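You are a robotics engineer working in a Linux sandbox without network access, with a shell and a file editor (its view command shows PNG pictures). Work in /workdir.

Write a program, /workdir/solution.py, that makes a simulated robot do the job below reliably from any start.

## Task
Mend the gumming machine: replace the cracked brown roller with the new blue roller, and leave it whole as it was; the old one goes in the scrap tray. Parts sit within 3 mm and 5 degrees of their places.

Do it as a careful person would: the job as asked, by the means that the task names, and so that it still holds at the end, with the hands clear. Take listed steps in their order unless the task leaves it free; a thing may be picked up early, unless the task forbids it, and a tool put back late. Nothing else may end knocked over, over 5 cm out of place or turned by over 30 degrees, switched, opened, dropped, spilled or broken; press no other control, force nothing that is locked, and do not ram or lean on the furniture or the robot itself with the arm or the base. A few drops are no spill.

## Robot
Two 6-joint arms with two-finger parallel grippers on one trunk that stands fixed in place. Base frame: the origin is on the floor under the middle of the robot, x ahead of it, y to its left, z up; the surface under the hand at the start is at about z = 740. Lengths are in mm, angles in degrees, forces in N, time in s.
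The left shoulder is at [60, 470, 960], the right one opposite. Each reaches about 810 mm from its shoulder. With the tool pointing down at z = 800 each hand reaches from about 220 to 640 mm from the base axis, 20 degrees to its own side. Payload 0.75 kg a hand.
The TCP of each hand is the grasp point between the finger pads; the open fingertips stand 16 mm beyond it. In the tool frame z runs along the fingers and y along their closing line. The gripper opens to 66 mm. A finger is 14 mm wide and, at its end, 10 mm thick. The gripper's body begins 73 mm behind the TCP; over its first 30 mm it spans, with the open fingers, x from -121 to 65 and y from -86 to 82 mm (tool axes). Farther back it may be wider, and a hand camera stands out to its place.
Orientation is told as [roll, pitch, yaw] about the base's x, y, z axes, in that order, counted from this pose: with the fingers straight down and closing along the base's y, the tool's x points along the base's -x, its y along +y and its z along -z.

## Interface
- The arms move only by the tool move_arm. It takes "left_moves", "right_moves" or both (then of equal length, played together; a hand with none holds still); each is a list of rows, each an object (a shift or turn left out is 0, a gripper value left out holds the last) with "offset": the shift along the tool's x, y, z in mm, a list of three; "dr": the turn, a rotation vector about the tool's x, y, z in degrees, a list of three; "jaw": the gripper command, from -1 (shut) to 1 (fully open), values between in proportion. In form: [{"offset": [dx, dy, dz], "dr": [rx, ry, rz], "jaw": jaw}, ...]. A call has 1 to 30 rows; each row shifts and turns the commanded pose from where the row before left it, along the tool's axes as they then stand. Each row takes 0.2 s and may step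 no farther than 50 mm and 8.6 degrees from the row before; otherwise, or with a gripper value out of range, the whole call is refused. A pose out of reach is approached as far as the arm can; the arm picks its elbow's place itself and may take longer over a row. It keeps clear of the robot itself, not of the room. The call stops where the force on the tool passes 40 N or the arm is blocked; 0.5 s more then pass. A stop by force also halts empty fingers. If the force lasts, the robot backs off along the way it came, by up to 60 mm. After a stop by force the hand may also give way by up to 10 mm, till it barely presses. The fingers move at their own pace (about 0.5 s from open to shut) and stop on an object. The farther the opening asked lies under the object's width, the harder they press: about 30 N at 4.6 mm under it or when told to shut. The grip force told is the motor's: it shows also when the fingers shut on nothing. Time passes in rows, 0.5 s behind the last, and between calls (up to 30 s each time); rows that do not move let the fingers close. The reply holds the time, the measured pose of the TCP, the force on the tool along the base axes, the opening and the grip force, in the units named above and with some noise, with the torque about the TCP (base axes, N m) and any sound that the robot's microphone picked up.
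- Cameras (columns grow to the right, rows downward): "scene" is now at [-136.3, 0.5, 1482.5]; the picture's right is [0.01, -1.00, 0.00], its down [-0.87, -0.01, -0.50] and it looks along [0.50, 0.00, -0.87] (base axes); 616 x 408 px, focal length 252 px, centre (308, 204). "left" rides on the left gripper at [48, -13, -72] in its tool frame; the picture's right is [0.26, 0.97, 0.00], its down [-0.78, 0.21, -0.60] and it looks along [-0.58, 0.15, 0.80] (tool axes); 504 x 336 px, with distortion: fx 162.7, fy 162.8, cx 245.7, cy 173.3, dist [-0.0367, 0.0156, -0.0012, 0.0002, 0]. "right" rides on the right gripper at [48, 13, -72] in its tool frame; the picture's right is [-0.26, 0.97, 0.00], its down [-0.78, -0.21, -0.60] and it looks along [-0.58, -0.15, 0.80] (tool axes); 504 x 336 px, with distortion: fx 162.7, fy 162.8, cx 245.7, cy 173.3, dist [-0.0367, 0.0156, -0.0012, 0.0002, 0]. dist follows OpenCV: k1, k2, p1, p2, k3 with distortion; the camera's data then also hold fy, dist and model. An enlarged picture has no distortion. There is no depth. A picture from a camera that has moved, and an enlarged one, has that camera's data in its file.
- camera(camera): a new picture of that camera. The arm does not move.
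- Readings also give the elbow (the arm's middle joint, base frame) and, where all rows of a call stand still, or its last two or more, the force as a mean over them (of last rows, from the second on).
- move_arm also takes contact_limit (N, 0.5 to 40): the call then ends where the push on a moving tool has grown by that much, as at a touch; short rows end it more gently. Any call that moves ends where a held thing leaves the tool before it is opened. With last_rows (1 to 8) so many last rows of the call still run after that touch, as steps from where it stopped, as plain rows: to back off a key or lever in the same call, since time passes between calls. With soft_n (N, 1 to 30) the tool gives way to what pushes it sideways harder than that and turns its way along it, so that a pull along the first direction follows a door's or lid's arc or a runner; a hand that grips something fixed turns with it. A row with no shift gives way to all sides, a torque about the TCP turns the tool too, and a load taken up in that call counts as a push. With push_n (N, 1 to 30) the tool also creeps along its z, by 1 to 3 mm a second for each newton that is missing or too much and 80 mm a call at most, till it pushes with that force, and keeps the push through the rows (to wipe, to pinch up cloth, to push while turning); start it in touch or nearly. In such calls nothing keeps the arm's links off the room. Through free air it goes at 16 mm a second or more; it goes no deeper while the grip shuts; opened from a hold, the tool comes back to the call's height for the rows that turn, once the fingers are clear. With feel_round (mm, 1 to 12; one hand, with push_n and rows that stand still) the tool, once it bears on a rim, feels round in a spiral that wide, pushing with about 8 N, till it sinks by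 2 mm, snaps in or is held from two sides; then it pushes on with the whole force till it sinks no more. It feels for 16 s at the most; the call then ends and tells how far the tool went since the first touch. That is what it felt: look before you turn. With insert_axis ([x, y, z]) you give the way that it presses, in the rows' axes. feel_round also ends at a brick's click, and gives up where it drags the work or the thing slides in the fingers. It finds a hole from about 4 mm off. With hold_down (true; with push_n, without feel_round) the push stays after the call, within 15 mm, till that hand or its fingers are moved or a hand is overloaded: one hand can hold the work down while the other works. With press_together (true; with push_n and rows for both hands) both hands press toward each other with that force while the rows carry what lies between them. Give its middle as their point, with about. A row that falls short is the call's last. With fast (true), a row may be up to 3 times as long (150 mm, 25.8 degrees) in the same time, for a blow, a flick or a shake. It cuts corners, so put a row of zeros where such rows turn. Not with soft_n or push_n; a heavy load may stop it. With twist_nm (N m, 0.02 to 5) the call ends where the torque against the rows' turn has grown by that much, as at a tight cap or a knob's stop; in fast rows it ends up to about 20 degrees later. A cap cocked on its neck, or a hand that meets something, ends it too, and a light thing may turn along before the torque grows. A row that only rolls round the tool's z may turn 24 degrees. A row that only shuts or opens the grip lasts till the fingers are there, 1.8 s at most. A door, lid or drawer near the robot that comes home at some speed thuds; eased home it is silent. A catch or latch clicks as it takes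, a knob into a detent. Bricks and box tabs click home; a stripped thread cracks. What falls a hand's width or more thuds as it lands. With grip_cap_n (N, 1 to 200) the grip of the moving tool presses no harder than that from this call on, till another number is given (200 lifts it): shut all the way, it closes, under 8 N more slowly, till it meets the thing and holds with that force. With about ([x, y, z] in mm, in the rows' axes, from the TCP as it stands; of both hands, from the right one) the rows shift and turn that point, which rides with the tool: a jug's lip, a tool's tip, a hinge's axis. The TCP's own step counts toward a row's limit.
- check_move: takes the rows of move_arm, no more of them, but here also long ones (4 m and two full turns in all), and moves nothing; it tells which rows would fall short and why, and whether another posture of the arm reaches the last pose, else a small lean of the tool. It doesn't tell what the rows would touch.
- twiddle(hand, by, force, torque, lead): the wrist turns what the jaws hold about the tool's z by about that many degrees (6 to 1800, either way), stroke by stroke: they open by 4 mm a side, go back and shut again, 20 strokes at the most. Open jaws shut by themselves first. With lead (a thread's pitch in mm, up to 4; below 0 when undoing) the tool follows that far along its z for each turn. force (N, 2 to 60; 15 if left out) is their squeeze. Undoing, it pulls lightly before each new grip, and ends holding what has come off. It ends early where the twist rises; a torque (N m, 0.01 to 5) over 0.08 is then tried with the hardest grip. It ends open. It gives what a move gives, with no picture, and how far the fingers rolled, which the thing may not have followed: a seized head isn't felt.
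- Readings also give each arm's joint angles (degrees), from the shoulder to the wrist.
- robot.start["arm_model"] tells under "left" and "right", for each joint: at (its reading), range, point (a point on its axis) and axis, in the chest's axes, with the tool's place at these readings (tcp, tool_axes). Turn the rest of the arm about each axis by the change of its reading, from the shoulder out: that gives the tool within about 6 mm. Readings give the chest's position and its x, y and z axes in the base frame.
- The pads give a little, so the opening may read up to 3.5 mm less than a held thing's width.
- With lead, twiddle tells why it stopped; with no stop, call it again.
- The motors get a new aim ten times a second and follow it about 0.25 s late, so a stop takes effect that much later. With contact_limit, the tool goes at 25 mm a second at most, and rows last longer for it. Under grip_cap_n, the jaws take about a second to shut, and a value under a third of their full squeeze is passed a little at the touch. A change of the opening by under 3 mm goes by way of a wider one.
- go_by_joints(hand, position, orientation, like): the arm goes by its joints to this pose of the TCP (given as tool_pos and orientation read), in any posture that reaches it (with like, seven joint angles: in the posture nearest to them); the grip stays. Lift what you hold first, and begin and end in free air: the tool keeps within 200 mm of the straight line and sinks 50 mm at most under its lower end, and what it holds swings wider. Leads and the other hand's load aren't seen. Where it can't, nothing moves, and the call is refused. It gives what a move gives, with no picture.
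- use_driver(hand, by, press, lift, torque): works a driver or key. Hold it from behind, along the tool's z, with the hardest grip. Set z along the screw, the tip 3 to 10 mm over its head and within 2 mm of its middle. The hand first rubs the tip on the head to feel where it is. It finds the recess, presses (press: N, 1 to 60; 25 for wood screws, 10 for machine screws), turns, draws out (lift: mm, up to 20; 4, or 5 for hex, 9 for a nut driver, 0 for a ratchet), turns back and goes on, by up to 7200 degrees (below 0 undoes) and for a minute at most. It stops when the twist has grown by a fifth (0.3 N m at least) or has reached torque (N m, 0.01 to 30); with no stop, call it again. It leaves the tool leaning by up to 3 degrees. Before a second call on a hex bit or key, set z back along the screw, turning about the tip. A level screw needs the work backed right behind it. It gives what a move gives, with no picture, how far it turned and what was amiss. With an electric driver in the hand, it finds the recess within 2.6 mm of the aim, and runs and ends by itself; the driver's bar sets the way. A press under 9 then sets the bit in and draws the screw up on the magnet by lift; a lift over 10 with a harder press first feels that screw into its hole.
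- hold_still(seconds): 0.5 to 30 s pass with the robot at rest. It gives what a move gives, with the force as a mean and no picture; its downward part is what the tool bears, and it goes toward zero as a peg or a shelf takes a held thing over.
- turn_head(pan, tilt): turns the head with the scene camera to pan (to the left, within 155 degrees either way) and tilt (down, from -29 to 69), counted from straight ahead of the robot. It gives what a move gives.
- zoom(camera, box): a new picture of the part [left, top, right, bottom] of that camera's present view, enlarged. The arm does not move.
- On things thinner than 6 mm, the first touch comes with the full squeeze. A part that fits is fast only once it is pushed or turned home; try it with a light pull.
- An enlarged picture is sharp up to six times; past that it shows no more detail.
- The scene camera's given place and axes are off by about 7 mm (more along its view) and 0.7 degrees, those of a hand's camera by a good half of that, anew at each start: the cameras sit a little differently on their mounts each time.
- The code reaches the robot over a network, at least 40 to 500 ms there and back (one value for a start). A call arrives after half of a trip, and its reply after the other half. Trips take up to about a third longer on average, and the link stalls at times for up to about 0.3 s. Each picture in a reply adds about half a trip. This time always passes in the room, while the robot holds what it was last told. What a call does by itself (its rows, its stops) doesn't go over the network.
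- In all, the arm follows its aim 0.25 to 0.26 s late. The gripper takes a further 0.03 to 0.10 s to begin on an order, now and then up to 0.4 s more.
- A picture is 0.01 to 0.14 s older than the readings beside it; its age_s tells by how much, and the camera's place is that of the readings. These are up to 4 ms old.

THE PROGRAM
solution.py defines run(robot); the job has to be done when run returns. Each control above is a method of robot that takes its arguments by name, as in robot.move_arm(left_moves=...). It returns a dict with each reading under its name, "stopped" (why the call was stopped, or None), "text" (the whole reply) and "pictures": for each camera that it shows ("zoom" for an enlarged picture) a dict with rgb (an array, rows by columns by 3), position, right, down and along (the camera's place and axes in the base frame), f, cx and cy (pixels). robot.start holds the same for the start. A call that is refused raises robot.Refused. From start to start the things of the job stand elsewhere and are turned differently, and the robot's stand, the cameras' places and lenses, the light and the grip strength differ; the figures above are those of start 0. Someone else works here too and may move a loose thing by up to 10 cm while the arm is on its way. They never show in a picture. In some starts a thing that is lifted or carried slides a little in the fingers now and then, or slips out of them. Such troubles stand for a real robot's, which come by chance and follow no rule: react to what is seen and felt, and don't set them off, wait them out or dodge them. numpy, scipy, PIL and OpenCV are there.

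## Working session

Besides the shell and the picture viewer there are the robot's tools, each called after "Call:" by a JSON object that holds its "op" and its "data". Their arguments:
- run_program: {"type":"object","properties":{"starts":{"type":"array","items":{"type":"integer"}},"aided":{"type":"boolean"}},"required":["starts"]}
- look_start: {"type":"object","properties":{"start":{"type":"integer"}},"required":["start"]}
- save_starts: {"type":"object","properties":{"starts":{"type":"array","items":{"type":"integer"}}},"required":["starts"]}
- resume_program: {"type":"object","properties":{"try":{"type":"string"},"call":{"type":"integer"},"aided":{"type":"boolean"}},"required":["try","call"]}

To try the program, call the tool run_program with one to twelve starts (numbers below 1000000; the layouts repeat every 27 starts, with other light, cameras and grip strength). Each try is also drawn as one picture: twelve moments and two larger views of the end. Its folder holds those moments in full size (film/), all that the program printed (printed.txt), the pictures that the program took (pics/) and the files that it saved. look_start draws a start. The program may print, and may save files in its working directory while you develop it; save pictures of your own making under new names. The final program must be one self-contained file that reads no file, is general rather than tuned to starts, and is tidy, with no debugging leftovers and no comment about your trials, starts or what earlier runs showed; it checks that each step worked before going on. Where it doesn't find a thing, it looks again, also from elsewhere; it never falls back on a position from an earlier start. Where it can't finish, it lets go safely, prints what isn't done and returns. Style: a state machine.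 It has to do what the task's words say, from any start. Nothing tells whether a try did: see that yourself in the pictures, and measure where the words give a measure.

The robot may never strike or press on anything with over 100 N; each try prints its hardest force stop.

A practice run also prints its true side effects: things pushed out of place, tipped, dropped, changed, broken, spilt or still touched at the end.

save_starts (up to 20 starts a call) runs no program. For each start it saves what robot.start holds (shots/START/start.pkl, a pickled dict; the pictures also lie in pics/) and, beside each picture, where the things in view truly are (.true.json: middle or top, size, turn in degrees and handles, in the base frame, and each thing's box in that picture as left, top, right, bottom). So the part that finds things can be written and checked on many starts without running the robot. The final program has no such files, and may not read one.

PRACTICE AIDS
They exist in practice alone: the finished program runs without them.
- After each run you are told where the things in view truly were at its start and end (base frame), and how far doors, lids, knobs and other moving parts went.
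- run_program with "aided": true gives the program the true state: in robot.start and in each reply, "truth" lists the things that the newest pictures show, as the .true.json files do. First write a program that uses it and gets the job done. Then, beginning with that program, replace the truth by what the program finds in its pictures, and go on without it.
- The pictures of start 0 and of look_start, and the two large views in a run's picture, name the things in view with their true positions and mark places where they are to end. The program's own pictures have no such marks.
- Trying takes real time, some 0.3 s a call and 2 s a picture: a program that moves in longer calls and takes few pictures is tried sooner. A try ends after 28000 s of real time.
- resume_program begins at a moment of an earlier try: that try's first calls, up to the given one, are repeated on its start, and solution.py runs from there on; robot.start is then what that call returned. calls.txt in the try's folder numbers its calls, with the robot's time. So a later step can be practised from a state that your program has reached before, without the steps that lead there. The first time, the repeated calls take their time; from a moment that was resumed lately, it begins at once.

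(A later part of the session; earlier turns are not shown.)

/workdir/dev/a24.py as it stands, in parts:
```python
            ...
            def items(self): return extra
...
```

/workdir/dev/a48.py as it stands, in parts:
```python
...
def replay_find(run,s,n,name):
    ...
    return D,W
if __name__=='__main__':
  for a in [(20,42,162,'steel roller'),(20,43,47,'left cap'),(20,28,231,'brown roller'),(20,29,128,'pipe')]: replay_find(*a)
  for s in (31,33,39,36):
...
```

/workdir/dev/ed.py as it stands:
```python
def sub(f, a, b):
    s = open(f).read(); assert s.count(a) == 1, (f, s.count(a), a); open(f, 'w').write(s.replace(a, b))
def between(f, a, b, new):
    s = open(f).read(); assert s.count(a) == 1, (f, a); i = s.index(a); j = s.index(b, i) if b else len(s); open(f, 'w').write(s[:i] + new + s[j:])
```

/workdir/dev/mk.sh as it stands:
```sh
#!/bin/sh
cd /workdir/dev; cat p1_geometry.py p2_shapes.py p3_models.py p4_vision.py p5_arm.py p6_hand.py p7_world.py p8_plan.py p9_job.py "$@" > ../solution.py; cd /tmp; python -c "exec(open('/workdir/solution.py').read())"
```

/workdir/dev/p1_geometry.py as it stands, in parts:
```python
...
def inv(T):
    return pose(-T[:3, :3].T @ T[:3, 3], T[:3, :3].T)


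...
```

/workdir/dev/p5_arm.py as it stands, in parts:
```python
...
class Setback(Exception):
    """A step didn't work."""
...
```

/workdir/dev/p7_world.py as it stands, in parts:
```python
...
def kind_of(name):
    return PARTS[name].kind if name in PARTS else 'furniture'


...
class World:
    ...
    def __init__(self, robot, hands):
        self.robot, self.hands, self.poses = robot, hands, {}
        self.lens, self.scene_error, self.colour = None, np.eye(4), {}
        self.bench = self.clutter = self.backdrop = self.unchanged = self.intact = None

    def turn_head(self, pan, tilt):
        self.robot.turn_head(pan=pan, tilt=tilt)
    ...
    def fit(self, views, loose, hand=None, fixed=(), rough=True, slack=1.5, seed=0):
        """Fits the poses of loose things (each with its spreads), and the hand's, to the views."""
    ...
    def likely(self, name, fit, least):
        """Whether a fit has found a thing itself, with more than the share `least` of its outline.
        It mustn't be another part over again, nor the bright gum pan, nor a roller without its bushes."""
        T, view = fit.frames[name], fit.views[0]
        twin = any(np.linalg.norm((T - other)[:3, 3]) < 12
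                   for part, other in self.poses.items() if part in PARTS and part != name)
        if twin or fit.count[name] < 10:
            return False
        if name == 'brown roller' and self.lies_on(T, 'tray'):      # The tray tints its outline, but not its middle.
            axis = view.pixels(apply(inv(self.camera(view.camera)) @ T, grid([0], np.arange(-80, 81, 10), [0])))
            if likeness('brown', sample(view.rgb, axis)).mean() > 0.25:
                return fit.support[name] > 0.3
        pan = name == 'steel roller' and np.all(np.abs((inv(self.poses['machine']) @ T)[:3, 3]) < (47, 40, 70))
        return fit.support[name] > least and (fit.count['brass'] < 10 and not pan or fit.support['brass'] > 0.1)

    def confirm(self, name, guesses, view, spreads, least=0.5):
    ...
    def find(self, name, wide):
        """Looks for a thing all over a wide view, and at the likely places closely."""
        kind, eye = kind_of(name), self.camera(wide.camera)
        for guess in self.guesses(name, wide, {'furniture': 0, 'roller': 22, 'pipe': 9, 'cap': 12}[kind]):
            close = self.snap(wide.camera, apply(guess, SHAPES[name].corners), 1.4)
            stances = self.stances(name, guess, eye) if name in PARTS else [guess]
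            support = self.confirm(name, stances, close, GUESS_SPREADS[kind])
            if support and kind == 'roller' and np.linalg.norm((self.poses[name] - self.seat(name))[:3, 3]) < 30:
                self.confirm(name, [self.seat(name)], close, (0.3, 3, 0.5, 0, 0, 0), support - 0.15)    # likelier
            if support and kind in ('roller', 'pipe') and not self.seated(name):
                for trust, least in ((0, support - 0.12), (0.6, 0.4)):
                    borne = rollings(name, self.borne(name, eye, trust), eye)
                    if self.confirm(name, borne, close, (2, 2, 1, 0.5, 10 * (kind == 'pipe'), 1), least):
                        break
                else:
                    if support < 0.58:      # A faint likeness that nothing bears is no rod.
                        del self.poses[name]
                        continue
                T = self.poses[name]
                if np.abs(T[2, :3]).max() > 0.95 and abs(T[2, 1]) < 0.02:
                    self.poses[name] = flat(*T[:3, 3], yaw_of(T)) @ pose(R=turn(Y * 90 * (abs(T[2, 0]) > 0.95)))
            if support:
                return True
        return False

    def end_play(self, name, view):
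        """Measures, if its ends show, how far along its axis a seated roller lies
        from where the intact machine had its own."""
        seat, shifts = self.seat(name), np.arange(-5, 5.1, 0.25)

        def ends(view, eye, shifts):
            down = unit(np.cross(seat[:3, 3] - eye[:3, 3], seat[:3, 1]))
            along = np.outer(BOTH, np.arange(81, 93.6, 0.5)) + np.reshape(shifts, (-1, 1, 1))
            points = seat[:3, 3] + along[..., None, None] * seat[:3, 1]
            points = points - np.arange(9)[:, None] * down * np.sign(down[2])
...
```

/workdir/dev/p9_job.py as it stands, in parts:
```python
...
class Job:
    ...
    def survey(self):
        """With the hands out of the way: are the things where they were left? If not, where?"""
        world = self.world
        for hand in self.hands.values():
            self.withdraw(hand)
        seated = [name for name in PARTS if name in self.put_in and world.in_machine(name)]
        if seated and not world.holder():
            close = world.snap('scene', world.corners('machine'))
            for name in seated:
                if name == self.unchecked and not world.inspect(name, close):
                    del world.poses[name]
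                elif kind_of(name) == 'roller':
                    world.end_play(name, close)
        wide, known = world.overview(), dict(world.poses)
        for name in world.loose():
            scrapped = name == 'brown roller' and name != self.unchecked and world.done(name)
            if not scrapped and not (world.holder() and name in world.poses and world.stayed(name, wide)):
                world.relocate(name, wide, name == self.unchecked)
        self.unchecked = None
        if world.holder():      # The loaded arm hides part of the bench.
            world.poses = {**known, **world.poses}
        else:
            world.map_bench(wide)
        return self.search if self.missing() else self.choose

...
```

```bash
cd /workdir/dev; cat > e2.py <<'E'
from ed import *
sub('p7_world.py', '''        self.bench = self.clutter = self.backdrop = self.unchanged = self.intact = None
''', '''        self.bench = self.clutter = self.backdrop = self.unchanged = self.intact = None
        self.leads, self.false_leads = {}, defaultdict(list)
''')
sub('p7_world.py', '''        pan = name == 'steel roller' and np.all(np.abs((inv(self.poses['machine']) @ T)[:3, 3]) < (47, 40, 70))
        return fit.support[name] > least and (fit.count['brass'] < 10 and not pan or fit.support['brass'] > 0.1)
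''', '''        off_pan = np.abs((inv(self.poses['machine']) @ T)[:3, 3])
        if name == 'pipe':
            return fit.support[name] > (0.7 if np.all(off_pan < (58, 45, 75)) else least)
        pan = name == 'steel roller' and np.all(off_pan < (47, 40, 70))
        return fit.support[name] > least and (fit.count['brass'] < 10 and not pan or fit.support['brass'] > 0.1)
''')
sub('p7_world.py', '''        """Looks for a thing all over a wide view, and at the likely places closely."""
        kind, eye = kind_of(name), self.camera(wide.camera)
        for guess in self.guesses(name, wide, {'furniture': 0, 'roller': 22, 'pipe': 9, 'cap': 12}[kind]):
''', '''        """Looks for a thing all over a wide view, and at the likely places closely.
        A place that has misled a hand comes last, and after a second time is left out."""
        def misled(guess):
            return sum(np.linalg.norm((T - guess)[:3, 3]) < 30 for T in self.false_leads[name, wide.camera])

        kind, eye = kind_of(name), self.camera(wide.camera)
        guesses = self.guesses(name, wide, {'furniture': 0, 'roller': 22, 'pipe': 9, 'cap': 12}[kind])
        for guess in sorted((guess for guess in guesses if misled(guess) < 2), key=misled):
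''')
sub('p7_world.py', '''            if support:
                return True
        return False

    def end_play''', '''            if support:
                self.leads[name] = wide.camera, guess
                return True
        return False

    def forget(self, name):
        """Takes up that a hand's camera doesn't see a part where it was thought to be."""
        del self.poses[name]
        if name in self.leads:
            camera, guess = self.leads.pop(name)
            self.false_leads[name, camera].append(guess)

    def end_play''')
sub('p9_job.py', '''                del world.poses[name]
                raise Setback(f"the {name} isn't where it was")
''', '''                world.forget(name)
                raise Setback(f"the {name} isn't where it was")
''')
E
python e2.py; ./mk.sh; python lint.py; cat > a92.py <<'E'
exec(open('a48.py').read().split("if __name__")[0])
for a in [(38,21,174,'pipe'),(38,21,231,'pipe'),(38,21,140,'pipe'),(20,29,128,'pipe'),(20,42,162,'steel roller'),(20,43,47,'left cap')]:
    try: replay_find(*a)
    except Exception as e: print(a,repr(e))
E
timeout 300 python a92.py | cut -c1-250
```

```text
no docstring: ['place']
[[-9.0, 2.0], [-9.0, -46.0], [-8.0, 50.0], [-32.0, 92.0]]
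38 21 174 pipe True [-59.4   2.5  78.4] tilt 53 was [-72.2  12.6  94.9] 0.52/122 brass 0.00/0 | 0.55/109 brass 0.00/0 | 0.55/109 brass 0.00/0 | 0.52/119 brass 0.00/0
[[-9.0, 2.0], [-9.0, -46.0], [-8.0, 50.0], [-32.0, 92.0]]
38 21 231 pipe True [-65.6   1.8  86.4] tilt 97 was [-66.9  -3.9  88. ] 0.51/116 brass 0.00/0 | 0.51/114 brass 0.00/0 | 0.45/160 brass 0.00/0 | 0.45/160 brass 0.00/0
[[34.0, 163.0], [-20.0, 176.0], [-9.0, 2.0], [88.0, 151.0]]
38 21 140 pipe True [ 30.8 162.9   9. ] tilt 90 was [ 30.8 162.9   9. ] 0.86/161 brass 0.00/0 | 0.84/162 brass 0.00/0 | 0.85/155 brass 0.00/0 | 0.85/155 brass 0.00/0
(20, 29, 128, 'pipe') IndexError('list index out of range')
(20, 42, 162, 'steel roller') IndexError('list index out of range')
(20, 43, 47, 'left cap') IndexError('list index out of range')
```

```bash
cd /workdir/dev; cat > e3.py <<'E'
from ed import *
sub('p7_world.py', '''        off_pan = np.abs((inv(self.poses['machine']) @ T)[:3, 3])
        if name == 'pipe':
            return fit.support[name] > (0.7 if np.all(off_pan < (58, 45, 75)) else least)
        pan = name == 'steel roller' and np.all(off_pan < (47, 40, 70))
''', '''        pan = name == 'steel roller' and np.all(np.abs((inv(self.poses['machine']) @ T)[:3, 3]) < (47, 40, 70))
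''')
E
python e3.py; ./mk.sh; python lint.py; cat > a92.py <<'E'
exec(open('a48.py').read().split("if __name__")[0])
D,W=replay_find(38,21,174,'pipe')
for i in range(5):
    W.forget('pipe'); r=W.find('pipe',D['wide']); print(r,[(k,len(v)) for k,v in W.false_leads.items()], (inv(W.poses['machine'])@W.leads['pipe'][1])[:2,3] if r else '',flush=True)
    if not r: break
E
timeout 200 python a92.py | cut -c1-250; diff /workdir/backup/solution_c12.py /workdir/solution.py | grep '^>' | cut -c1-125; md5sum /workdir/solution.py
```

```text
no docstring: ['place']
[[-9.0, 2.0], [-9.0, -46.0], [-8.0, 50.0], [-32.0, 92.0]]
38 21 174 pipe True [-72.2  12.6  94.9] tilt 52 was [-72.2  12.6  94.9] 0.52/135 brass 0.00/0 | 0.52/127 brass 0.00/0 | 0.52/119 brass 0.00/0 | 0.52/119 brass 0.00/0
True [(('pipe', 'scene'), 1)] [-8.5 49.7]
True [(('pipe', 'scene'), 2)] [-8.7  1.7]
True [(('pipe', 'scene'), 3)] [-8.5 49.7]
False [(('pipe', 'scene'), 4)] 
> def row_for(A, B):
>     change = unstep(inv(A) @ B)
>     return {'offset': change[:3].tolist(), 'dr': change[3:].tolist()}
> 
> 
>         self.robot, self.side, self.heard, self.bumps = robot, side, [], []
>                 rows.append(row_for(self.aim, aim))
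>                 if 'force' in reply['stopped'] or 'blocked' in reply['stopped']:
>                     self.bumps.append(self.joints(self.read))
>         self.faults, self.sightings, self.cramped = np.zeros(len(self.FAULTS)), [], []
>     def clears_body(self, above, goal):
>         """Asks the robot whether the arm keeps clear of its body when it comes down to a true pose."""
>         path = [self.aim, *self.swing(self.aim, self.as_read(above)), self.as_read(goal)]
>         rows = list(map(row_for, path, path[1:]))
>         answer = self.robot.check_move(**{self.side + '_moves': rows})['text']
>         cramped = "robot's body" in answer and f'{len(rows)} (row' in answer
>         self.cramped += [goal] * cramped
>         return not cramped
> 
>     def shuns(self, tools):
>         """For each true pose: whether it is like one at which the hand has run into something,
>         or like one that is too near the robot's body."""
>         def turned_like(T, within):
>             return np.sum(tools[:, :3, :3] * T[:3, :3], (1, 2)) > 1 + 2 * np.cos(np.radians(within))
>         shunned = np.zeros(len(tools), bool)
>         for T in map(self.truly, self.bumps):
>             shunned |= turned_like(T, 18) & (np.linalg.norm(tools[:, :2, 3] - T[:2, 3], axis=1) < 40)
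>         for T in self.cramped:
>             ahead, aside, _ = (self.wrist(tools) - self.wrist(T)).T
>             shunned |= turned_like(T, 25) & (ahead < 8) & (np.abs(aside) < 150)
>         return shunned
> 
> # How far a thing may be from where it is thought to be, along and about its axes.
> def rollings(name, T, eye):
>     """A part's pose as seen from an eye, turned about its length in those ways that show differently.
>     On its edge, the pipe stands higher."""
>     ways = ((0, 0), (-45, 0), (45, 0), (90, 5))[:None if name == 'pipe' else 1]
>     return [pose(along_sight(eye, T[:3, 3], T[2, 3] + rise), T[:3, :3] @ turn(Y * roll)) for roll, rise in ways]
>         self.leads, self.false_leads = {}, defaultdict(list)
>     def level_axes(self, name):
>         """The axes in which a resting thing's spreads count, whichever face it lies on, as a turn of its own."""
>         T = self.poses[name]
>         return pose(R=T[:3, :3].T @ (np.eye(3) if kind_of(name) == 'cap' else rod_pose(T[:3, 3], T[:3, 1])[:3, :3]))
> 
>         axes = {name: np.eye(4) if hand and hand.held == name else self.level_axes(name) for name in loose}
>                 poses[name] = poses[name] @ axes[name] @ step(change) @ axes[name].T
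>         return [rolled for T in poses for rolled in rollings(name, T, eye)]
>         """Looks for a thing all over a wide view, and at the likely places closely.
>         A place that has misled a hand comes last, and after a second time is left out."""
>         def misled(guess):
>             return sum(np.linalg.norm((T - guess)[:3, 3]) < 30 for T in self.false_leads[name, wide.camera])
> 
>         guesses = self.guesses(name, wide, {'furniture': 0, 'roller': 22, 'pipe': 9, 'cap': 12}[kind])
>         for guess in sorted((guess for guess in guesses if misled(guess) < 2), key=misled):
>             if support and kind == 'roller' and np.linalg.norm((self.poses[name] - self.seat(name))[:3, 3]) < 30:
>                 self.confirm(name, [self.seat(name)], close, (0.3, 3, 0.5, 0, 0, 0), support - 0.15)    # likelier
>                     borne = rollings(name, self.borne(name, eye, trust), eye)
>                 if np.abs(T[2, :3]).max() > 0.95 and abs(T[2, 1]) < 0.02:
>                     self.poses[name] = flat(*T[:3, 3], yaw_of(T)) @ pose(R=turn(Y * 90 * (abs(T[2, 0]) > 0.95)))
>                 self.leads[name] = wide.camera, guess
>     def forget(self, name):
>         """Takes up that a hand's camera doesn't see a part where it was thought to be."""
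>         del self.poses[name]
>         if name in self.leads:
>             camera, guess = self.leads.pop(name)
>             self.false_leads[name, camera].append(guess)
> 
>         """Whether a part that isn't round lies on none of its faces."""
>         return kind_of(name) in ('pipe', 'cap') and np.abs(self.poses[name][2, :3]).max() < 0.995
> CLEAR = 35                  # how far the open fingers back off a part before they go straight up
> def backed_off(tools, distance=CLEAR):
>     """Poses so far from grips on the way by which the open fingers come and go."""
>     past_part = unit(Z - tools[..., :3, 1] * tools[..., 2, 1:2])
>     return shifted(tools, past_part * min(distance, CLEAR) + Z * max(distance - CLEAR, 0))
>     on_edge = (-64, -54, 54, 64) if tight and part.kind == 'pipe' else ()
>     turns = rolls if part.kind == 'roller' else [pose(R=turn(Y * roll)) for roll in ((0, 180) if on_edge else [0])]
>     return *map(np.array, zip(*grips)), np.array(turns)
>         cost = np.where(hand.shuns(tools), np.inf, 0.02 * np.abs(lean + 8) + 0.07 * np.abs(roll) + strain)
>         for distance in (0, CLEAR / 2, CLEAR):      # A rolled hand comes and goes aslant.
>             due = np.isfinite(cost) & ((np.abs(roll) > 5) | (distance == 0))
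>             cost[due] += self.crowding(hand, backed_off(tools[due], distance))
>         if part.kind == 'pipe' and abs(world.poses[self.name][2, 0]) > 0.5:
> MOST_MOVES, MOST_SETBACKS, MOST_BUMPS = 50, 20, 4
>         move = plan(world, name, to_goal, self.booked)
>         self.move = move or holder and self.move
>             if not world.seated(name):      # It may not lie as it seems to, so it is sought anew.
>                 del world.poses[name]
>         return self.verify if move else self.carry
> 
>     def verify(self):
>         """A move that would take the arm too near the robot's own body is chosen anew."""
>         move = self.move
>         ends = [move.place] if move.hand.held else [self.world.poses[move.name] @ move.taken, move.place]
>         if not all([move.hand.clears_body(cruising(T @ move.grip), T @ move.grip) for T in ends]):
>             return self.choose
>         return self.carry if move.hand.held else self.reach
>                 world.forget(name)
>         if world.tumbled(name):     # Set down on a slant, it tips over and has to be found anew.
>             del world.poses[name]
>         hand.go(backed_off(hand.tool), pace=10)
>                 hand.go(backed_off(hand.tool), pace=10)
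>         if self.setbacks >= MOST_SETBACKS or sum(len(hand.bumps) for hand in self.hands.values()) >= MOST_BUMPS:
>             hand.go(backed_off(hand.tool), pace=10)
9542dccf109399528394b7d581dfc11b  /workdir/solution.py
```

```bash
cd /workdir/dev; cat > e4.py <<'E'
from ed import *
sub('p7_world.py', '''                self.leads[name] = wide.camera, guess
''', '''                self.leads[name] = support < 0.66 and (wide.camera, guess)
''')
sub('p7_world.py', '''        if name in self.leads:
''', '''        if self.leads.get(name):
''')
sub('p7_world.py', '''        A place that has misled a hand comes last, and after a second time is left out."""''', '''        A faint likeness that has misled a hand comes last, and after a second time is left out."""''')
E
python e4.py; ./mk.sh; python lint.py; timeout 200 python a92.py | cut -c1-150; md5sum /workdir/solution.py; for f in p*_*.py; do case $f in p[1-9]_*) cp $f ../backup/${f%.py}_c14.py;; esac; done; cp ../solution.py ../backup/solution_c14.py
```

```text
no docstring: ['place']
[[-9.0, 2.0], [-9.0, -46.0], [-8.0, 50.0], [-32.0, 92.0]]
38 21 174 pipe True [-72.2  12.6  94.9] tilt 52 was [-72.2  12.6  94.9] 0.52/135 brass 0.00/0 | 0.52/127 brass 0.00/0 | 0.52/119 brass 0.00/0 | 0.52/1
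True [(('pipe', 'scene'), 1)] [-8.5 49.7]
True [(('pipe', 'scene'), 2)] [-8.7  1.7]
True [(('pipe', 'scene'), 3)] [-8.5 49.7]
False [(('pipe', 'scene'), 4)] 
024c43155694db700d1e46d823f14f59  /workdir/solution.py
```

Call:
{"op": "run_program", "data": {"starts": [47,48,49,50,51,52,53,165,166,167,168,169]}}

```text
start 47: the program ran to its end; ended at 1410 s after 873 calls; force stops 0; side effects: none; picture: runs/039_start47/film.png
truly, at the start (base frame, mm): new blue roller middle [323.0, 164.0, 758.0], turned 75.0 degrees; steel roller middle [452.0, 145.0, 819.0], turned -90.0 degrees; gum pipe middle [452.0, 145.0, 853.0], turned -90.0 degrees; keeper cap middle [452.0, 250.0, 874.0], turned -90.0 degrees; keeper cap middle [452.0, 40.0, 874.0], turned -90.0 degrees; cracked brown roller middle [452.0, 145.0, 786.0], turned -90.0 degrees; scrap top [457.0, -94.0, 744.0], turned -97.0 degrees; scrap tray middle [457.0, -94.0, 757.0], turned -97.0 degrees; roller rest middle [460.0, 410.0, 750.0], turned -96.0 degrees; test plate middle [377.0, -333.0, 749.0], turned -90.0 degrees
truly, at the end (base frame, mm): new blue roller middle [452.0, 145.0, 786.0], turned -90.0 degrees; steel roller middle [452.0, 144.0, 818.0], turned -90.0 degrees; gum pipe middle [452.0, 144.0, 853.0], turned -90.0 degrees; keeper cap middle [452.0, 250.0, 874.0], turned -90.0 degrees; keeper cap middle [452.0, 40.0, 874.0], turned -90.0 degrees; cracked brown roller middle [456.0, -94.0, 762.0], turned 172.0 degrees; scrap top [457.0, -94.0, 744.0], turned -97.0 degrees; roller rest middle [458.0, 410.0, 750.0], turned -96.0 degrees; test plate middle [377.0, -333.0, 749.0], turned -90.0 degrees; head clamp bar middle [502.0, -333.0, 746.0], turned -90.0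 degrees; small bottle cap middle [472.0, -815.0, 880.0], turned -90.0 degrees
truly, parts that move: small bottle flip lid turns from 0 (shut) to 140 (open) degrees: 130 at the start, 130 to 130 on the way, 130 at the end
insert: the blue roller doesn't go in as it is held
The machine is whole again with the blue roller in it, and the brown one is in the scrap tray.

start 48: the program ran to its end; ended at 943 s after 593 calls; force stops 0; side effects: none; picture: runs/039_start48/film.png
truly, at the start (base frame, mm): new blue roller middle [333.0, 252.0, 770.0], turned -92.0 degrees; steel roller middle [452.0, -55.0, 819.0], turned -90.0 degrees; gum pipe middle [452.0, -55.0, 853.0], turned -90.0 degrees; keeper cap middle [452.0, 50.0, 874.0], turned -90.0 degrees; keeper cap middle [452.0, -160.0, 874.0], turned -90.0 degrees; cracked brown roller middle [452.0, -55.0, 786.0], turned -90.0 degrees; scrap top [500.0, -290.0, 744.0], turned -84.0 degrees; roller rest middle [408.0, 250.0, 750.0], turned -92.0 degrees; scrap tray middle [500.0, -290.0, 757.0], turned -84.0 degrees; leaflet middle [742.0, 32.0, 873.0], turned -92.0 degrees; test plate middle [377.0, -533.0, 749.0], turned -90.0 degrees
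truly, at the end (base frame, mm): new blue roller middle [452.0, -56.0, 786.0], turned 90.0 degrees; steel roller middle [452.0, -56.0, 819.0], turned -90.0 degrees; gum pipe middle [452.0, -55.0, 853.0], turned -90.0 degrees; keeper cap middle [452.0, 50.0, 875.0], turned -90.0 degrees; keeper cap middle [452.0, -160.0, 874.0], turned -90.0 degrees; cracked brown roller middle [496.0, -275.0, 762.0], turned -174.0 degrees; scrap top [501.0, -290.0, 744.0], turned -83.0 degrees; test plate middle [377.0, -533.0, 749.0], turned -90.0 degrees; head clamp bar middle [502.0, -533.0, 746.0], turned -90.0 degrees; roller rest middle [406.0, 249.0, 750.0], turned -92.0 degrees; scrap tray middle [501.0, -290.0, 757.0], turned -83.0 degrees
The machine is whole again with the blue roller in it, and the brown one is in the scrap tray.

start 49: the program ran to its end; ended at 854 s after 585 calls; force stops 0; side effects: none; picture: runs/039_start49/film.png
truly, at the start (base frame, mm): new blue roller middle [415.0, 161.0, 767.0], turned 164.0 degrees; steel roller middle [402.0, -105.0, 819.0], turned -90.0 degrees; gum pipe middle [402.0, -105.0, 853.0], turned -90.0 degrees; keeper cap middle [402.0, 0.0, 874.0], turned -90.0 degrees; keeper cap middle [402.0, -210.0, 874.0], turned -90.0 degrees; cracked brown roller middle [402.0, -105.0, 786.0], turned -90.0 degrees; scrap top [426.0, -363.0, 744.0], turned -89.0 degrees; roller rest middle [412.0, 165.0, 750.0], turned -103.0 degrees; scrap tray middle [426.0, -363.0, 757.0], turned -89.0 degrees
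truly, at the end (base frame, mm): new blue roller middle [402.0, -105.0, 786.0], turned -90.0 degrees; steel roller middle [402.0, -104.0, 818.0], turned -90.0 degrees; gum pipe middle [402.0, -105.0, 853.0], turned -90.0 degrees; keeper cap middle [402.0, 0.0, 874.0], turned -90.0 degrees; keeper cap middle [402.0, -210.0, 874.0], turned -90.0 degrees; cracked brown roller middle [422.0, -353.0, 762.0], turned -178.0 degrees; scrap top [426.0, -363.0, 744.0], turned -89.0 degrees; test plate middle [327.0, -583.0, 749.0], turned -90.0 degrees; scrap tray middle [426.0, -363.0, 757.0], turned -89.0 degrees; head clamp bar middle [452.0, -583.0, 746.0], turned -90.0 degrees; tail clamp bar middle [507.0, -605.0, 747.0], turned -90.0 degrees
lift: stopped in row 2 (right hand): the held thing left the tool; the commanded pose is now the measured one
The machine is whole again with the blue roller in it, and the brown one is in the scrap tray.

start 50: the program ran to its end; ended at 975 s after 577 calls; force stops 0; side effects: none; picture: runs/039_start50/film.png
truly, at the start (base frame, mm): new blue roller middle [322.0, 118.0, 762.0], turned -115.0 degrees; steel roller middle [452.0, -55.0, 819.0], turned -90.0 degrees; gum pipe middle [452.0, -55.0, 853.0], turned -90.0 degrees; keeper cap middle [452.0, 50.0, 874.0], turned -90.0 degrees; keeper cap middle [452.0, -160.0, 874.0], turned -90.0 degrees; cracked brown roller middle [452.0, -55.0, 786.0], turned -90.0 degrees; scrap top [446.0, -288.0, 744.0], turned -84.0 degrees; scrap tray middle [446.0, -288.0, 757.0], turned -84.0 degrees; roller rest middle [453.0, 280.0, 750.0], turned -90.0 degrees
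truly, at the end (base frame, mm): new blue roller middle [452.0, -55.0, 786.0], turned -90.0 degrees; steel roller middle [452.0, -54.0, 818.0], turned -90.0 degrees; gum pipe middle [452.0, -54.0, 853.0], turned -90.0 degrees; keeper cap middle [452.0, 50.0, 874.0], turned -90.0 degrees; keeper cap middle [452.0, -160.0, 874.0], turned -90.0 degrees; cracked brown roller middle [442.0, -286.0, 762.0], turned -174.0 degrees; scrap top [448.0, -288.0, 744.0], turned -84.0 degrees; test plate middle [377.0, -533.0, 749.0], turned -90.0 degrees; scrap tray middle [448.0, -288.0, 757.0], turned -84.0 degrees; head clamp bar middle [502.0, -533.0, 746.0], turned -90.0 degrees; roller rest middle [451.0, 280.0, 750.0], turned -91.0 degrees
The machine is whole again with the blue roller in it, and the brown one is in the scrap tray.

start 51: the program ran to its end; ended at 983 s after 608 calls; force stops 0; side effects: none; picture: runs/039_start51/film.png
truly, at the start (base frame, mm): new blue roller middle [304.0, 215.0, 770.0], turned -87.0 degrees; steel roller middle [402.0, -55.0, 819.0], turned -90.0 degrees; gum pipe middle [402.0, -55.0, 853.0], turned -90.0 degrees; keeper cap middle [402.0, 50.0, 874.0], turned -90.0 degrees; keeper cap middle [402.0, -160.0, 874.0], turned -90.0 degrees; cracked brown roller middle [402.0, -55.0, 786.0], turned -90.0 degrees; scrap top [405.0, -304.0, 744.0], turned -83.0 degrees; roller rest middle [379.0, 220.0, 750.0], turned -87.0 degrees; scrap tray middle [405.0, -304.0, 757.0], turned -83.0 degrees; leaflet middle [698.0, -6.0, 873.0], turned -87.0 degrees
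truly, at the end (base frame, mm): new blue roller middle [402.0, -54.0, 786.0], turned 90.0 degrees; steel roller middle [402.0, -56.0, 818.0], turned -90.0 degrees; gum pipe middle [402.0, -54.0, 853.0], turned -90.0 degrees; keeper cap middle [402.0, 50.0, 874.0], turned -90.0 degrees; keeper cap middle [402.0, -160.0, 874.0], turned -90.0 degrees; cracked brown roller middle [407.0, -314.0, 762.0], turned 7.0 degrees; scrap top [406.0, -304.0, 744.0], turned -83.0 degrees; test plate middle [327.0, -533.0, 749.0], turned -90.0 degrees; head clamp bar middle [452.0, -533.0, 746.0], turned -90.0 degrees; scrap tray middle [406.0, -304.0, 757.0], turned -83.0 degrees; tail clamp bar middle [507.0, -555.0, 747.0], turned -90.0 degrees; roller rest middle [379.0, 219.0, 750.0], turned -87.0 degrees
The machine is whole again with the blue roller in it, and the brown one is in the scrap tray.

start 52: the program ran to its end; ended at 1121 s after 614 calls; force stops 0; side effects: none; picture: runs/039_start52/film.png
truly, at the start (base frame, mm): new blue roller middle [344.0, 264.0, 770.0], turned -100.0 degrees; steel roller middle [452.0, -5.0, 819.0], turned -90.0 degrees; gum pipe middle [452.0, -5.0, 853.0], turned -90.0 degrees; keeper cap middle [452.0, 100.0, 874.0], turned -90.0 degrees; keeper cap middle [452.0, -110.0, 874.0], turned -90.0 degrees; cracked brown roller middle [452.0, -5.0, 786.0], turned -90.0 degrees; scrap top [427.0, -274.0, 744.0], turned -89.0 degrees; scrap tray middle [427.0, -274.0, 757.0], turned -89.0 degrees; roller rest middle [418.0, 251.0, 750.0], turned -100.0 degrees; test plate middle [377.0, -483.0, 749.0], turned -90.0 degrees
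truly, at the end (base frame, mm): new blue roller middle [452.0, -6.0, 786.0], turned 90.0 degrees; steel roller middle [452.0, -4.0, 818.0], turned -90.0 degrees; gum pipe middle [452.0, -4.0, 853.0], turned -90.0 degrees; keeper cap middle [452.0, 100.0, 874.0], turned -90.0 degrees; keeper cap middle [452.0, -110.0, 874.0], turned -90.0 degrees; cracked brown roller middle [429.0, -275.0, 762.0], turned 1.0 degrees; scrap top [427.0, -274.0, 744.0], turned -89.0 degrees; test plate middle [377.0, -483.0, 749.0], turned -90.0 degrees; head clamp bar middle [502.0, -483.0, 746.0], turned -90.0 degrees; scrap tray middle [427.0, -274.0, 757.0], turned -89.0 degrees; roller rest middle [416.0, 252.0, 750.0], turned -100.0 degrees
lift: the steel roller isn't between the fingers
recover: stopped in row 1 (right hand): the held thing left the tool; the commanded pose is now the measured one
The machine is whole again with the blue roller in it, and the brown one is in the scrap tray.

start 53: the program ran to its end; ended at 738 s after 541 calls; force stops 0; side effects: none; picture: runs/039_start53/film.png
truly, at the start (base frame, mm): new blue roller middle [282.0, 67.0, 758.0], turned -92.0 degrees; steel roller middle [452.0, -105.0, 819.0], turned -90.0 degrees; gum pipe middle [452.0, -105.0, 853.0], turned -90.0 degrees; keeper cap middle [452.0, 0.0, 874.0], turned -90.0 degrees; keeper cap middle [452.0, -210.0, 874.0], turned -90.0 degrees; cracked brown roller middle [452.0, -105.0, 786.0], turned -90.0 degrees; scrap top [451.0, -377.0, 744.0], turned -82.0 degrees; roller rest middle [447.0, 218.0, 750.0], turned -101.0 degrees; scrap tray middle [451.0, -377.0, 757.0], turned -82.0 degrees
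truly, at the end (base frame, mm): new blue roller middle [452.0, -104.0, 786.0], turned -90.0 degrees; steel roller middle [453.0, -104.0, 819.0], turned -90.0 degrees; gum pipe middle [452.0, -106.0, 853.0], turned -90.0 degrees; keeper cap middle [452.0, 0.0, 874.0], turned -90.0 degrees; keeper cap middle [452.0, -210.0, 874.0], turned -90.0 degrees; cracked brown roller middle [450.0, -381.0, 762.0], turned -172.0 degrees; scrap top [452.0, -377.0, 744.0], turned -82.0 degrees; test plate middle [377.0, -583.0, 749.0], turned -90.0 degrees; scrap tray middle [452.0, -377.0, 757.0], turned -82.0 degrees; head clamp bar middle [502.0, -583.0, 746.0], turned -90.0 degrees
The machine is whole again with the blue roller in it, and the brown one is in the scrap tray.

start 165: the program ran to its end; ended at 859 s after 607 calls; force stops 0; side effects: none; picture: runs/039_start165/film.png
truly, at the start (base frame, mm): new blue roller middle [400.0, 180.0, 767.0], turned 27.0 degrees; steel roller middle [452.0, -105.0, 819.0], turned -90.0 degrees; gum pipe middle [452.0, -105.0, 853.0], turned -90.0 degrees; keeper cap middle [452.0, 0.0, 874.0], turned -90.0 degrees; keeper cap middle [452.0, -210.0, 874.0], turned -90.0 degrees; cracked brown roller middle [452.0, -105.0, 786.0], turned -90.0 degrees; scrap top [442.0, -386.0, 744.0], turned -92.0 degrees; roller rest middle [463.0, 178.0, 750.0], turned -79.0 degrees; scrap tray middle [442.0, -386.0, 757.0], turned -92.0 degrees
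truly, at the end (base frame, mm): new blue roller middle [452.0, -105.0, 786.0], turned 90.0 degrees; steel roller middle [452.0, -104.0, 818.0], turned -90.0 degrees; gum pipe middle [452.0, -105.0, 853.0], turned -90.0 degrees; keeper cap middle [452.0, 0.0, 874.0], turned -90.0 degrees; keeper cap middle [452.0, -210.0, 874.0], turned -90.0 degrees; cracked brown roller middle [440.0, -380.0, 762.0], turned 178.0 degrees; scrap top [443.0, -386.0, 744.0], turned -92.0 degrees; test plate middle [377.0, -583.0, 749.0], turned -90.0 degrees; scrap tray middle [443.0, -386.0, 757.0], turned -92.0 degrees; head clamp bar middle [502.0, -583.0, 746.0], turned -90.0 degrees
The machine is whole again with the blue roller in it, and the brown one is in the scrap tray.

start 166: the program ran to its end; ended at 1135 s after 712 calls; force stops 0; side effects: none; picture: runs/039_start166/film.png
truly, at the start (base frame, mm): new blue roller middle [360.0, 60.0, 758.0], turned 78.0 degrees; steel roller middle [452.0, -55.0, 819.0], turned -90.0 degrees; gum pipe middle [452.0, -55.0, 853.0], turned -90.0 degrees; keeper cap middle [452.0, 50.0, 874.0], turned -90.0 degrees; keeper cap middle [452.0, -160.0, 874.0], turned -90.0 degrees; cracked brown roller middle [452.0, -55.0, 786.0], turned -90.0 degrees; scrap top [552.0, -324.0, 744.0], turned -89.0 degrees; roller rest middle [423.0, 267.0, 750.0], turned -75.0 degrees; leaflet middle [741.0, 43.0, 873.0], turned -80.0 degrees; scrap tray middle [552.0, -324.0, 757.0], turned -89.0 degrees
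truly, at the end (base frame, mm): new blue roller middle [452.0, -55.0, 786.0], turned -90.0 degrees; steel roller middle [452.0, -55.0, 818.0], turned -90.0 degrees; gum pipe middle [452.0, -54.0, 853.0], turned -90.0 degrees; keeper cap middle [452.0, 50.0, 874.0], turned -89.0 degrees; keeper cap middle [452.0, -160.0, 874.0], turned -90.0 degrees; cracked brown roller middle [550.0, -319.0, 762.0], turned -179.0 degrees; scrap top [553.0, -324.0, 744.0], turned -89.0 degrees; test plate middle [377.0, -533.0, 749.0], turned -90.0 degrees; head clamp bar middle [502.0, -533.0, 746.0], turned -90.0 degrees; roller rest middle [425.0, 267.0, 750.0], turned -75.0 degrees
lay: something is in the way of the blue roller
lay: something is in the way of the blue roller
The machine is whole again with the blue roller in it, and the brown one is in the scrap tray.

start 167: the program ran to its end; ended at 872 s after 607 calls; force stops 0; side effects: none; picture: runs/039_start167/film.png
truly, at the start (base frame, mm): new blue roller middle [327.0, 170.0, 766.0], turned 96.0 degrees; steel roller middle [452.0, -55.0, 819.0], turned -90.0 degrees; gum pipe middle [452.0, -55.0, 853.0], turned -90.0 degrees; keeper cap middle [452.0, 50.0, 874.0], turned -90.0 degrees; keeper cap middle [452.0, -160.0, 874.0], turned -90.0 degrees; cracked brown roller middle [452.0, -55.0, 786.0], turned -90.0 degrees; scrap top [507.0, -305.0, 744.0], turned -89.0 degrees; roller rest middle [399.0, 278.0, 750.0], turned -91.0 degrees; leaflet middle [688.0, 50.0, 873.0], turned -81.0 degrees; scrap tray middle [507.0, -305.0, 757.0], turned -89.0 degrees
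truly, at the end (base frame, mm): new blue roller middle [452.0, -56.0, 786.0], turned 90.0 degrees; steel roller middle [453.0, -56.0, 818.0], turned -90.0 degrees; gum pipe middle [452.0, -54.0, 853.0], turned -90.0 degrees; keeper cap middle [452.0, 50.0, 874.0], turned -90.0 degrees; keeper cap middle [452.0, -160.0, 874.0], turned -90.0 degrees; cracked brown roller middle [503.0, -300.0, 762.0], turned -179.0 degrees; scrap top [508.0, -305.0, 744.0], turned -89.0 degrees; test plate middle [377.0, -533.0, 749.0], turned -90.0 degrees; roller rest middle [399.0, 278.0, 750.0], turned -91.0 degrees; head clamp bar middle [502.0, -533.0, 746.0], turned -90.0 degrees; scrap tray middle [508.0, -305.0, 757.0], turned -89.0 degrees
The machine is whole again with the blue roller in it, and the brown one is in the scrap tray.

start 168: the program ran to its end; ended at 1001 s after 716 calls; force stops 0; side effects: none; picture: runs/039_start168/film.png
truly, at the start (base frame, mm): new blue roller middle [363.0, 107.0, 758.0], turned -107.0 degrees; steel roller middle [452.0, -5.0, 819.0], turned -90.0 degrees; gum pipe middle [452.0, -5.0, 853.0], turned -90.0 degrees; keeper cap middle [452.0, 100.0, 874.0], turned -90.0 degrees; keeper cap middle [452.0, -110.0, 874.0], turned -90.0 degrees; cracked brown roller middle [452.0, -5.0, 786.0], turned -90.0 degrees; scrap top [446.0, -234.0, 744.0], turned -96.0 degrees; scrap tray middle [446.0, -234.0, 757.0], turned -96.0 degrees; roller rest middle [423.0, 299.0, 750.0], turned -83.0 degrees; test plate middle [377.0, -483.0, 749.0], turned -90.0 degrees
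truly, at the end (base frame, mm): new blue roller middle [452.0, -6.0, 786.0], turned 90.0 degrees; steel roller middle [452.0, -6.0, 818.0], turned -90.0 degrees; gum pipe middle [452.0, -6.0, 853.0], turned -90.0 degrees; keeper cap middle [452.0, 100.0, 874.0], turned -90.0 degrees; keeper cap middle [452.0, -110.0, 874.0], turned -89.0 degrees; cracked brown roller middle [445.0, -231.0, 762.0], turned 174.0 degrees; scrap top [447.0, -233.0, 744.0], turned -96.0 degrees; test plate middle [377.0, -483.0, 749.0], turned -90.0 degrees; head clamp bar middle [502.0, -483.0, 746.0], turned -90.0 degrees; roller rest middle [420.0, 299.0, 750.0], turned -83.0 degrees; scrap tray middle [447.0, -233.0, 757.0], turned -96.0 degrees; tail clamp bar middle [557.0, -505.0, 747.0], turned -90.0 degrees
lift: stopped in row 8 (left hand): the held thing left the tool; the commanded pose is now the measured one
The machine is whole again with the blue roller in it, and the brown one is in the scrap tray.

start 169: the program ran to its end; ended at 795 s after 573 calls; force stops 0; side effects: none; picture: runs/039_start169/film.png
truly, at the start (base frame, mm): new blue roller middle [328.0, 79.0, 758.0], turned -72.0 degrees; steel roller middle [452.0, -55.0, 819.0], turned -90.0 degrees; gum pipe middle [452.0, -55.0, 853.0], turned -90.0 degrees; keeper cap middle [452.0, 50.0, 874.0], turned -90.0 degrees; keeper cap middle [452.0, -160.0, 874.0], turned -90.0 degrees; cracked brown roller middle [452.0, -55.0, 786.0], turned -90.0 degrees; scrap top [475.0, -286.0, 744.0], turned -83.0 degrees; roller rest middle [465.0, 181.0, 750.0], turned -97.0 degrees; scrap tray middle [475.0, -286.0, 757.0], turned -83.0 degrees; leaflet middle [731.0, 33.0, 873.0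], turned -89.0 degrees
truly, at the end (base frame, mm): new blue roller middle [452.0, -56.0, 786.0], turned -90.0 degrees; steel roller middle [452.0, -56.0, 818.0], turned -90.0 degrees; gum pipe middle [452.0, -55.0, 853.0], turned -90.0 degrees; keeper cap middle [452.0, 50.0, 875.0], turned -89.0 degrees; keeper cap middle [452.0, -160.0, 874.0], turned -90.0 degrees; cracked brown roller middle [473.0, -283.0, 762.0], turned -173.0 degrees; scrap top [478.0, -285.0, 744.0], turned -83.0 degrees; test plate middle [377.0, -533.0, 749.0], turned -90.0 degrees; head clamp bar middle [502.0, -533.0, 746.0], turned -90.0 degrees; scrap tray middle [478.0, -285.0, 757.0], turned -83.0 degrees
The machine is whole again with the blue roller in it, and the brown one is in the scrap tray.
```

```bash
cd /workdir; md5sum solution.py backup/solution_c14.py; wc -l solution.py; grep -nE "open\(|pickle|truth|import os|start [0-9]|TODO|debug" solution.py; for s in 47 49 52 166 168; do echo "== $s"; cat runs/039_start$s/printed.txt | cut -c1-160; done; head -c 600 runs/039_start49/calls.txt
```

```text
024c43155694db700d1e46d823f14f59  solution.py
024c43155694db700d1e46d823f14f59  backup/solution_c14.py
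2163 solution.py
== 47
insert: the blue roller doesn't go in as it is held
The machine is whole again with the blue roller in it, and the brown one is in the scrap tray.
== 49
lift: stopped in row 2 (right hand): the held thing left the tool; the commanded pose is now the measured one
The machine is whole again with the blue roller in it, and the brown one is in the scrap tray.
== 52
lift: the steel roller isn't between the fingers
recover: stopped in row 1 (right hand): the held thing left the tool; the commanded pose is now the measured one
The machine is whole again with the blue roller in it, and the brown one is in the scrap tray.
== 166
lay: something is in the way of the blue roller
lay: something is in the way of the blue roller
The machine is whole again with the blue roller in it, and the brown one is in the scrap tray.
== 168
lift: stopped in row 8 (left hand): the held thing left the tool; the commanded pose is now the measured one
The machine is whole again with the blue roller in it, and the brown one is in the scrap tray.
1 3.8 s move_arm
2 6.2 s move_arm
3 7.3 s turn_head
4 7.4 s camera
5 7.6 s zoom
6 8.3 s zoom
7 14.2 s move_arm
8 14.3 s zoom
9 14.7 s zoom
10 20.5 s move_arm
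11 24.3 s move_arm
12 24.4 s zoom
13 24.8 s zoom
14 29.7 s move_arm
15 29.7 s zoom
16 30.8 s zoom
17 32.0 s zoom
18 33.1 s zoom
19 48.9 s check_move
20 49.0 s check_move
21 53.9 s move_arm
22 54.6 s move_arm
23 55.7 s move_arm
24 55.8 s zoom
25 58.5 s move_arm
26 59.5 s move_arm
27 60.4 s move_arm
28 60.5 s zoom
29 62.6 s move_arm
30 63.8 s move_arm
31 64.8 s move_arm
32 65.8 s move_arm
33 66.8 s move_arm
34 67.8 s move_arm
35 68.8 s move
```

View /workdir/runs/039_start166/film.png

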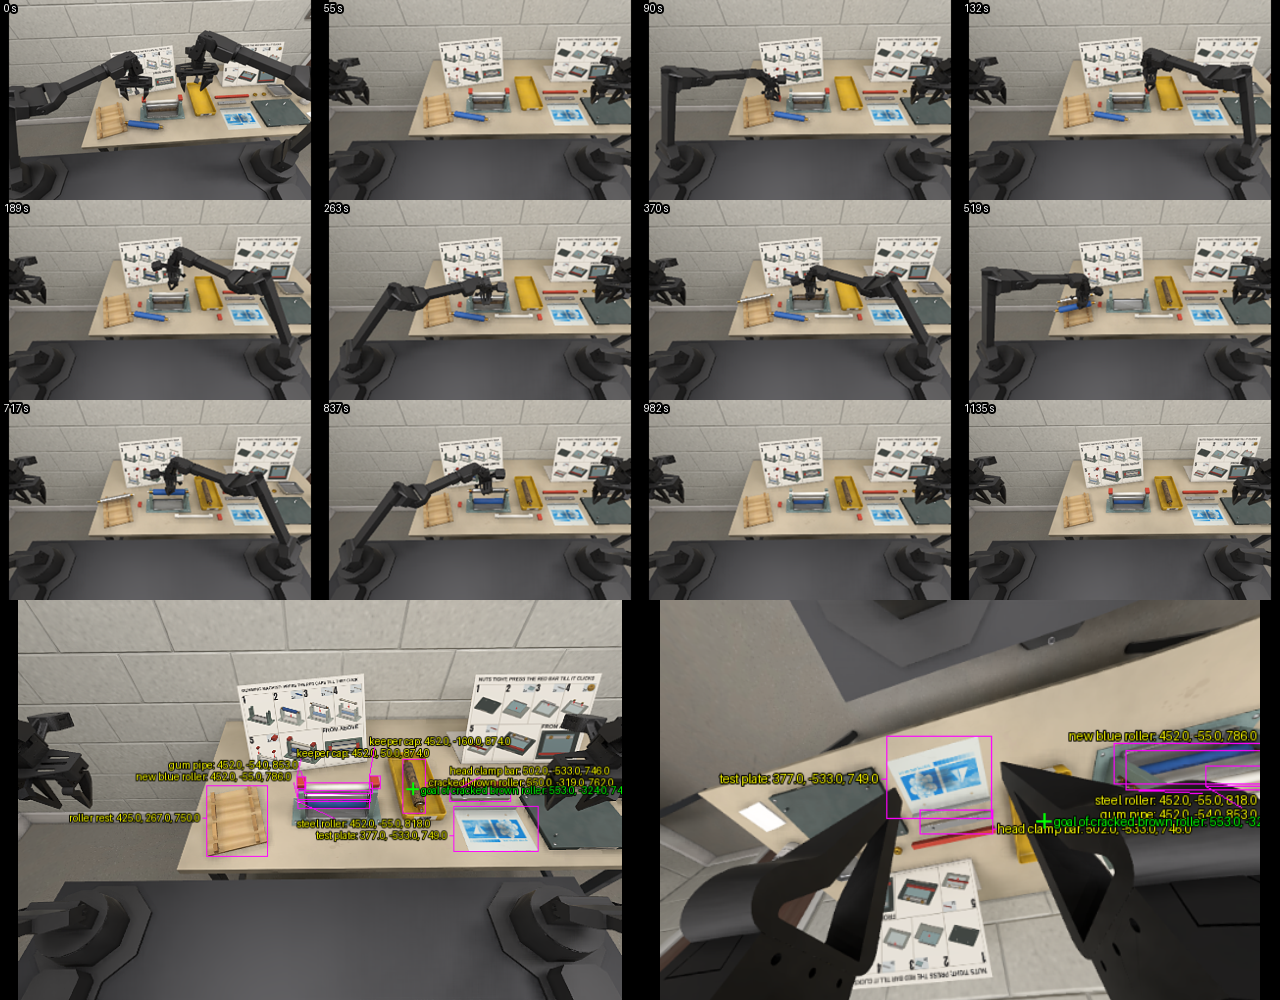

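View /workdir/runs/039_start52/film.png

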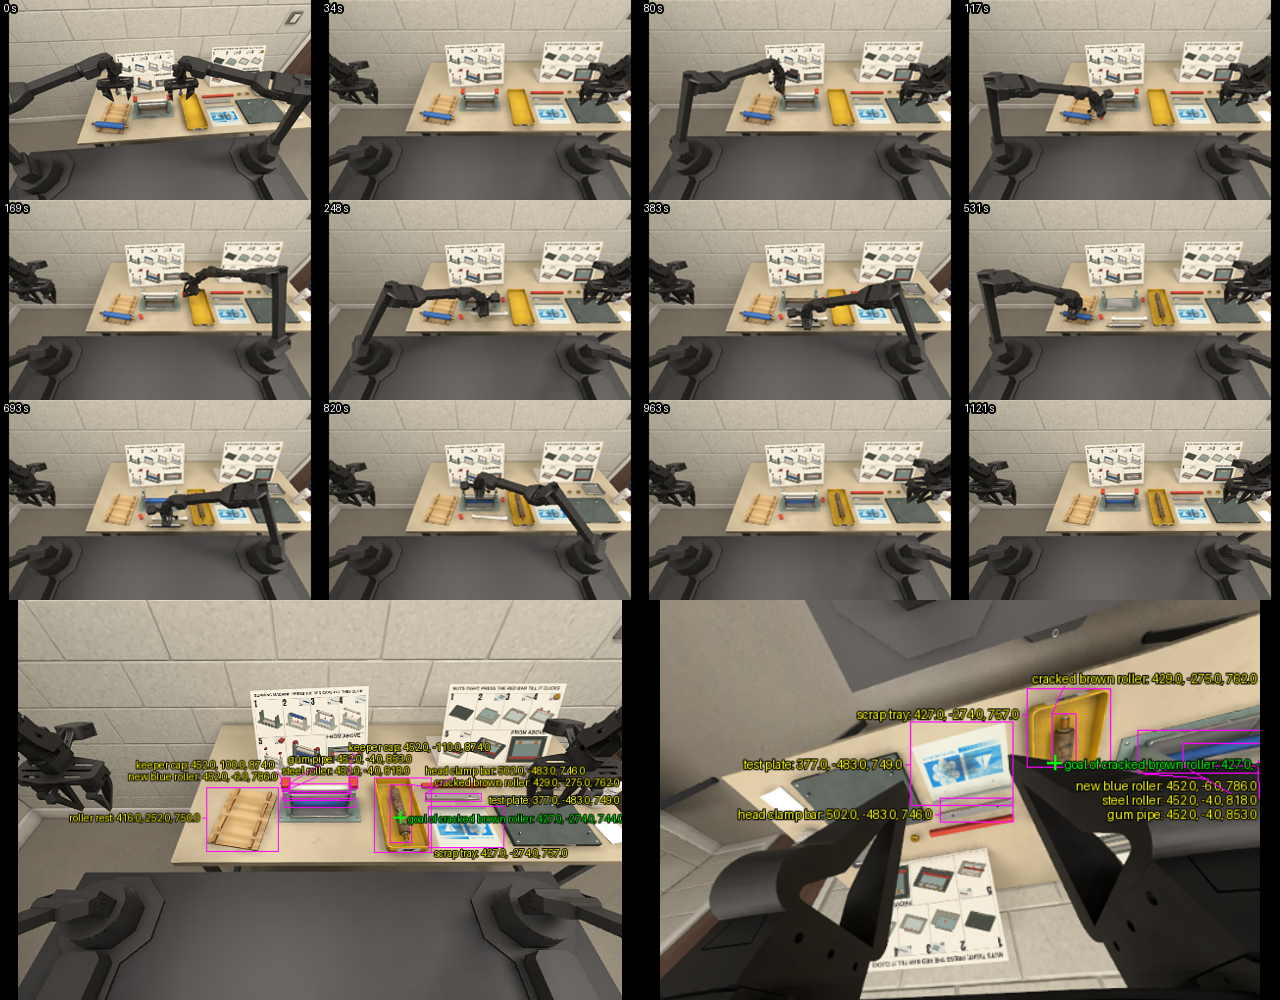

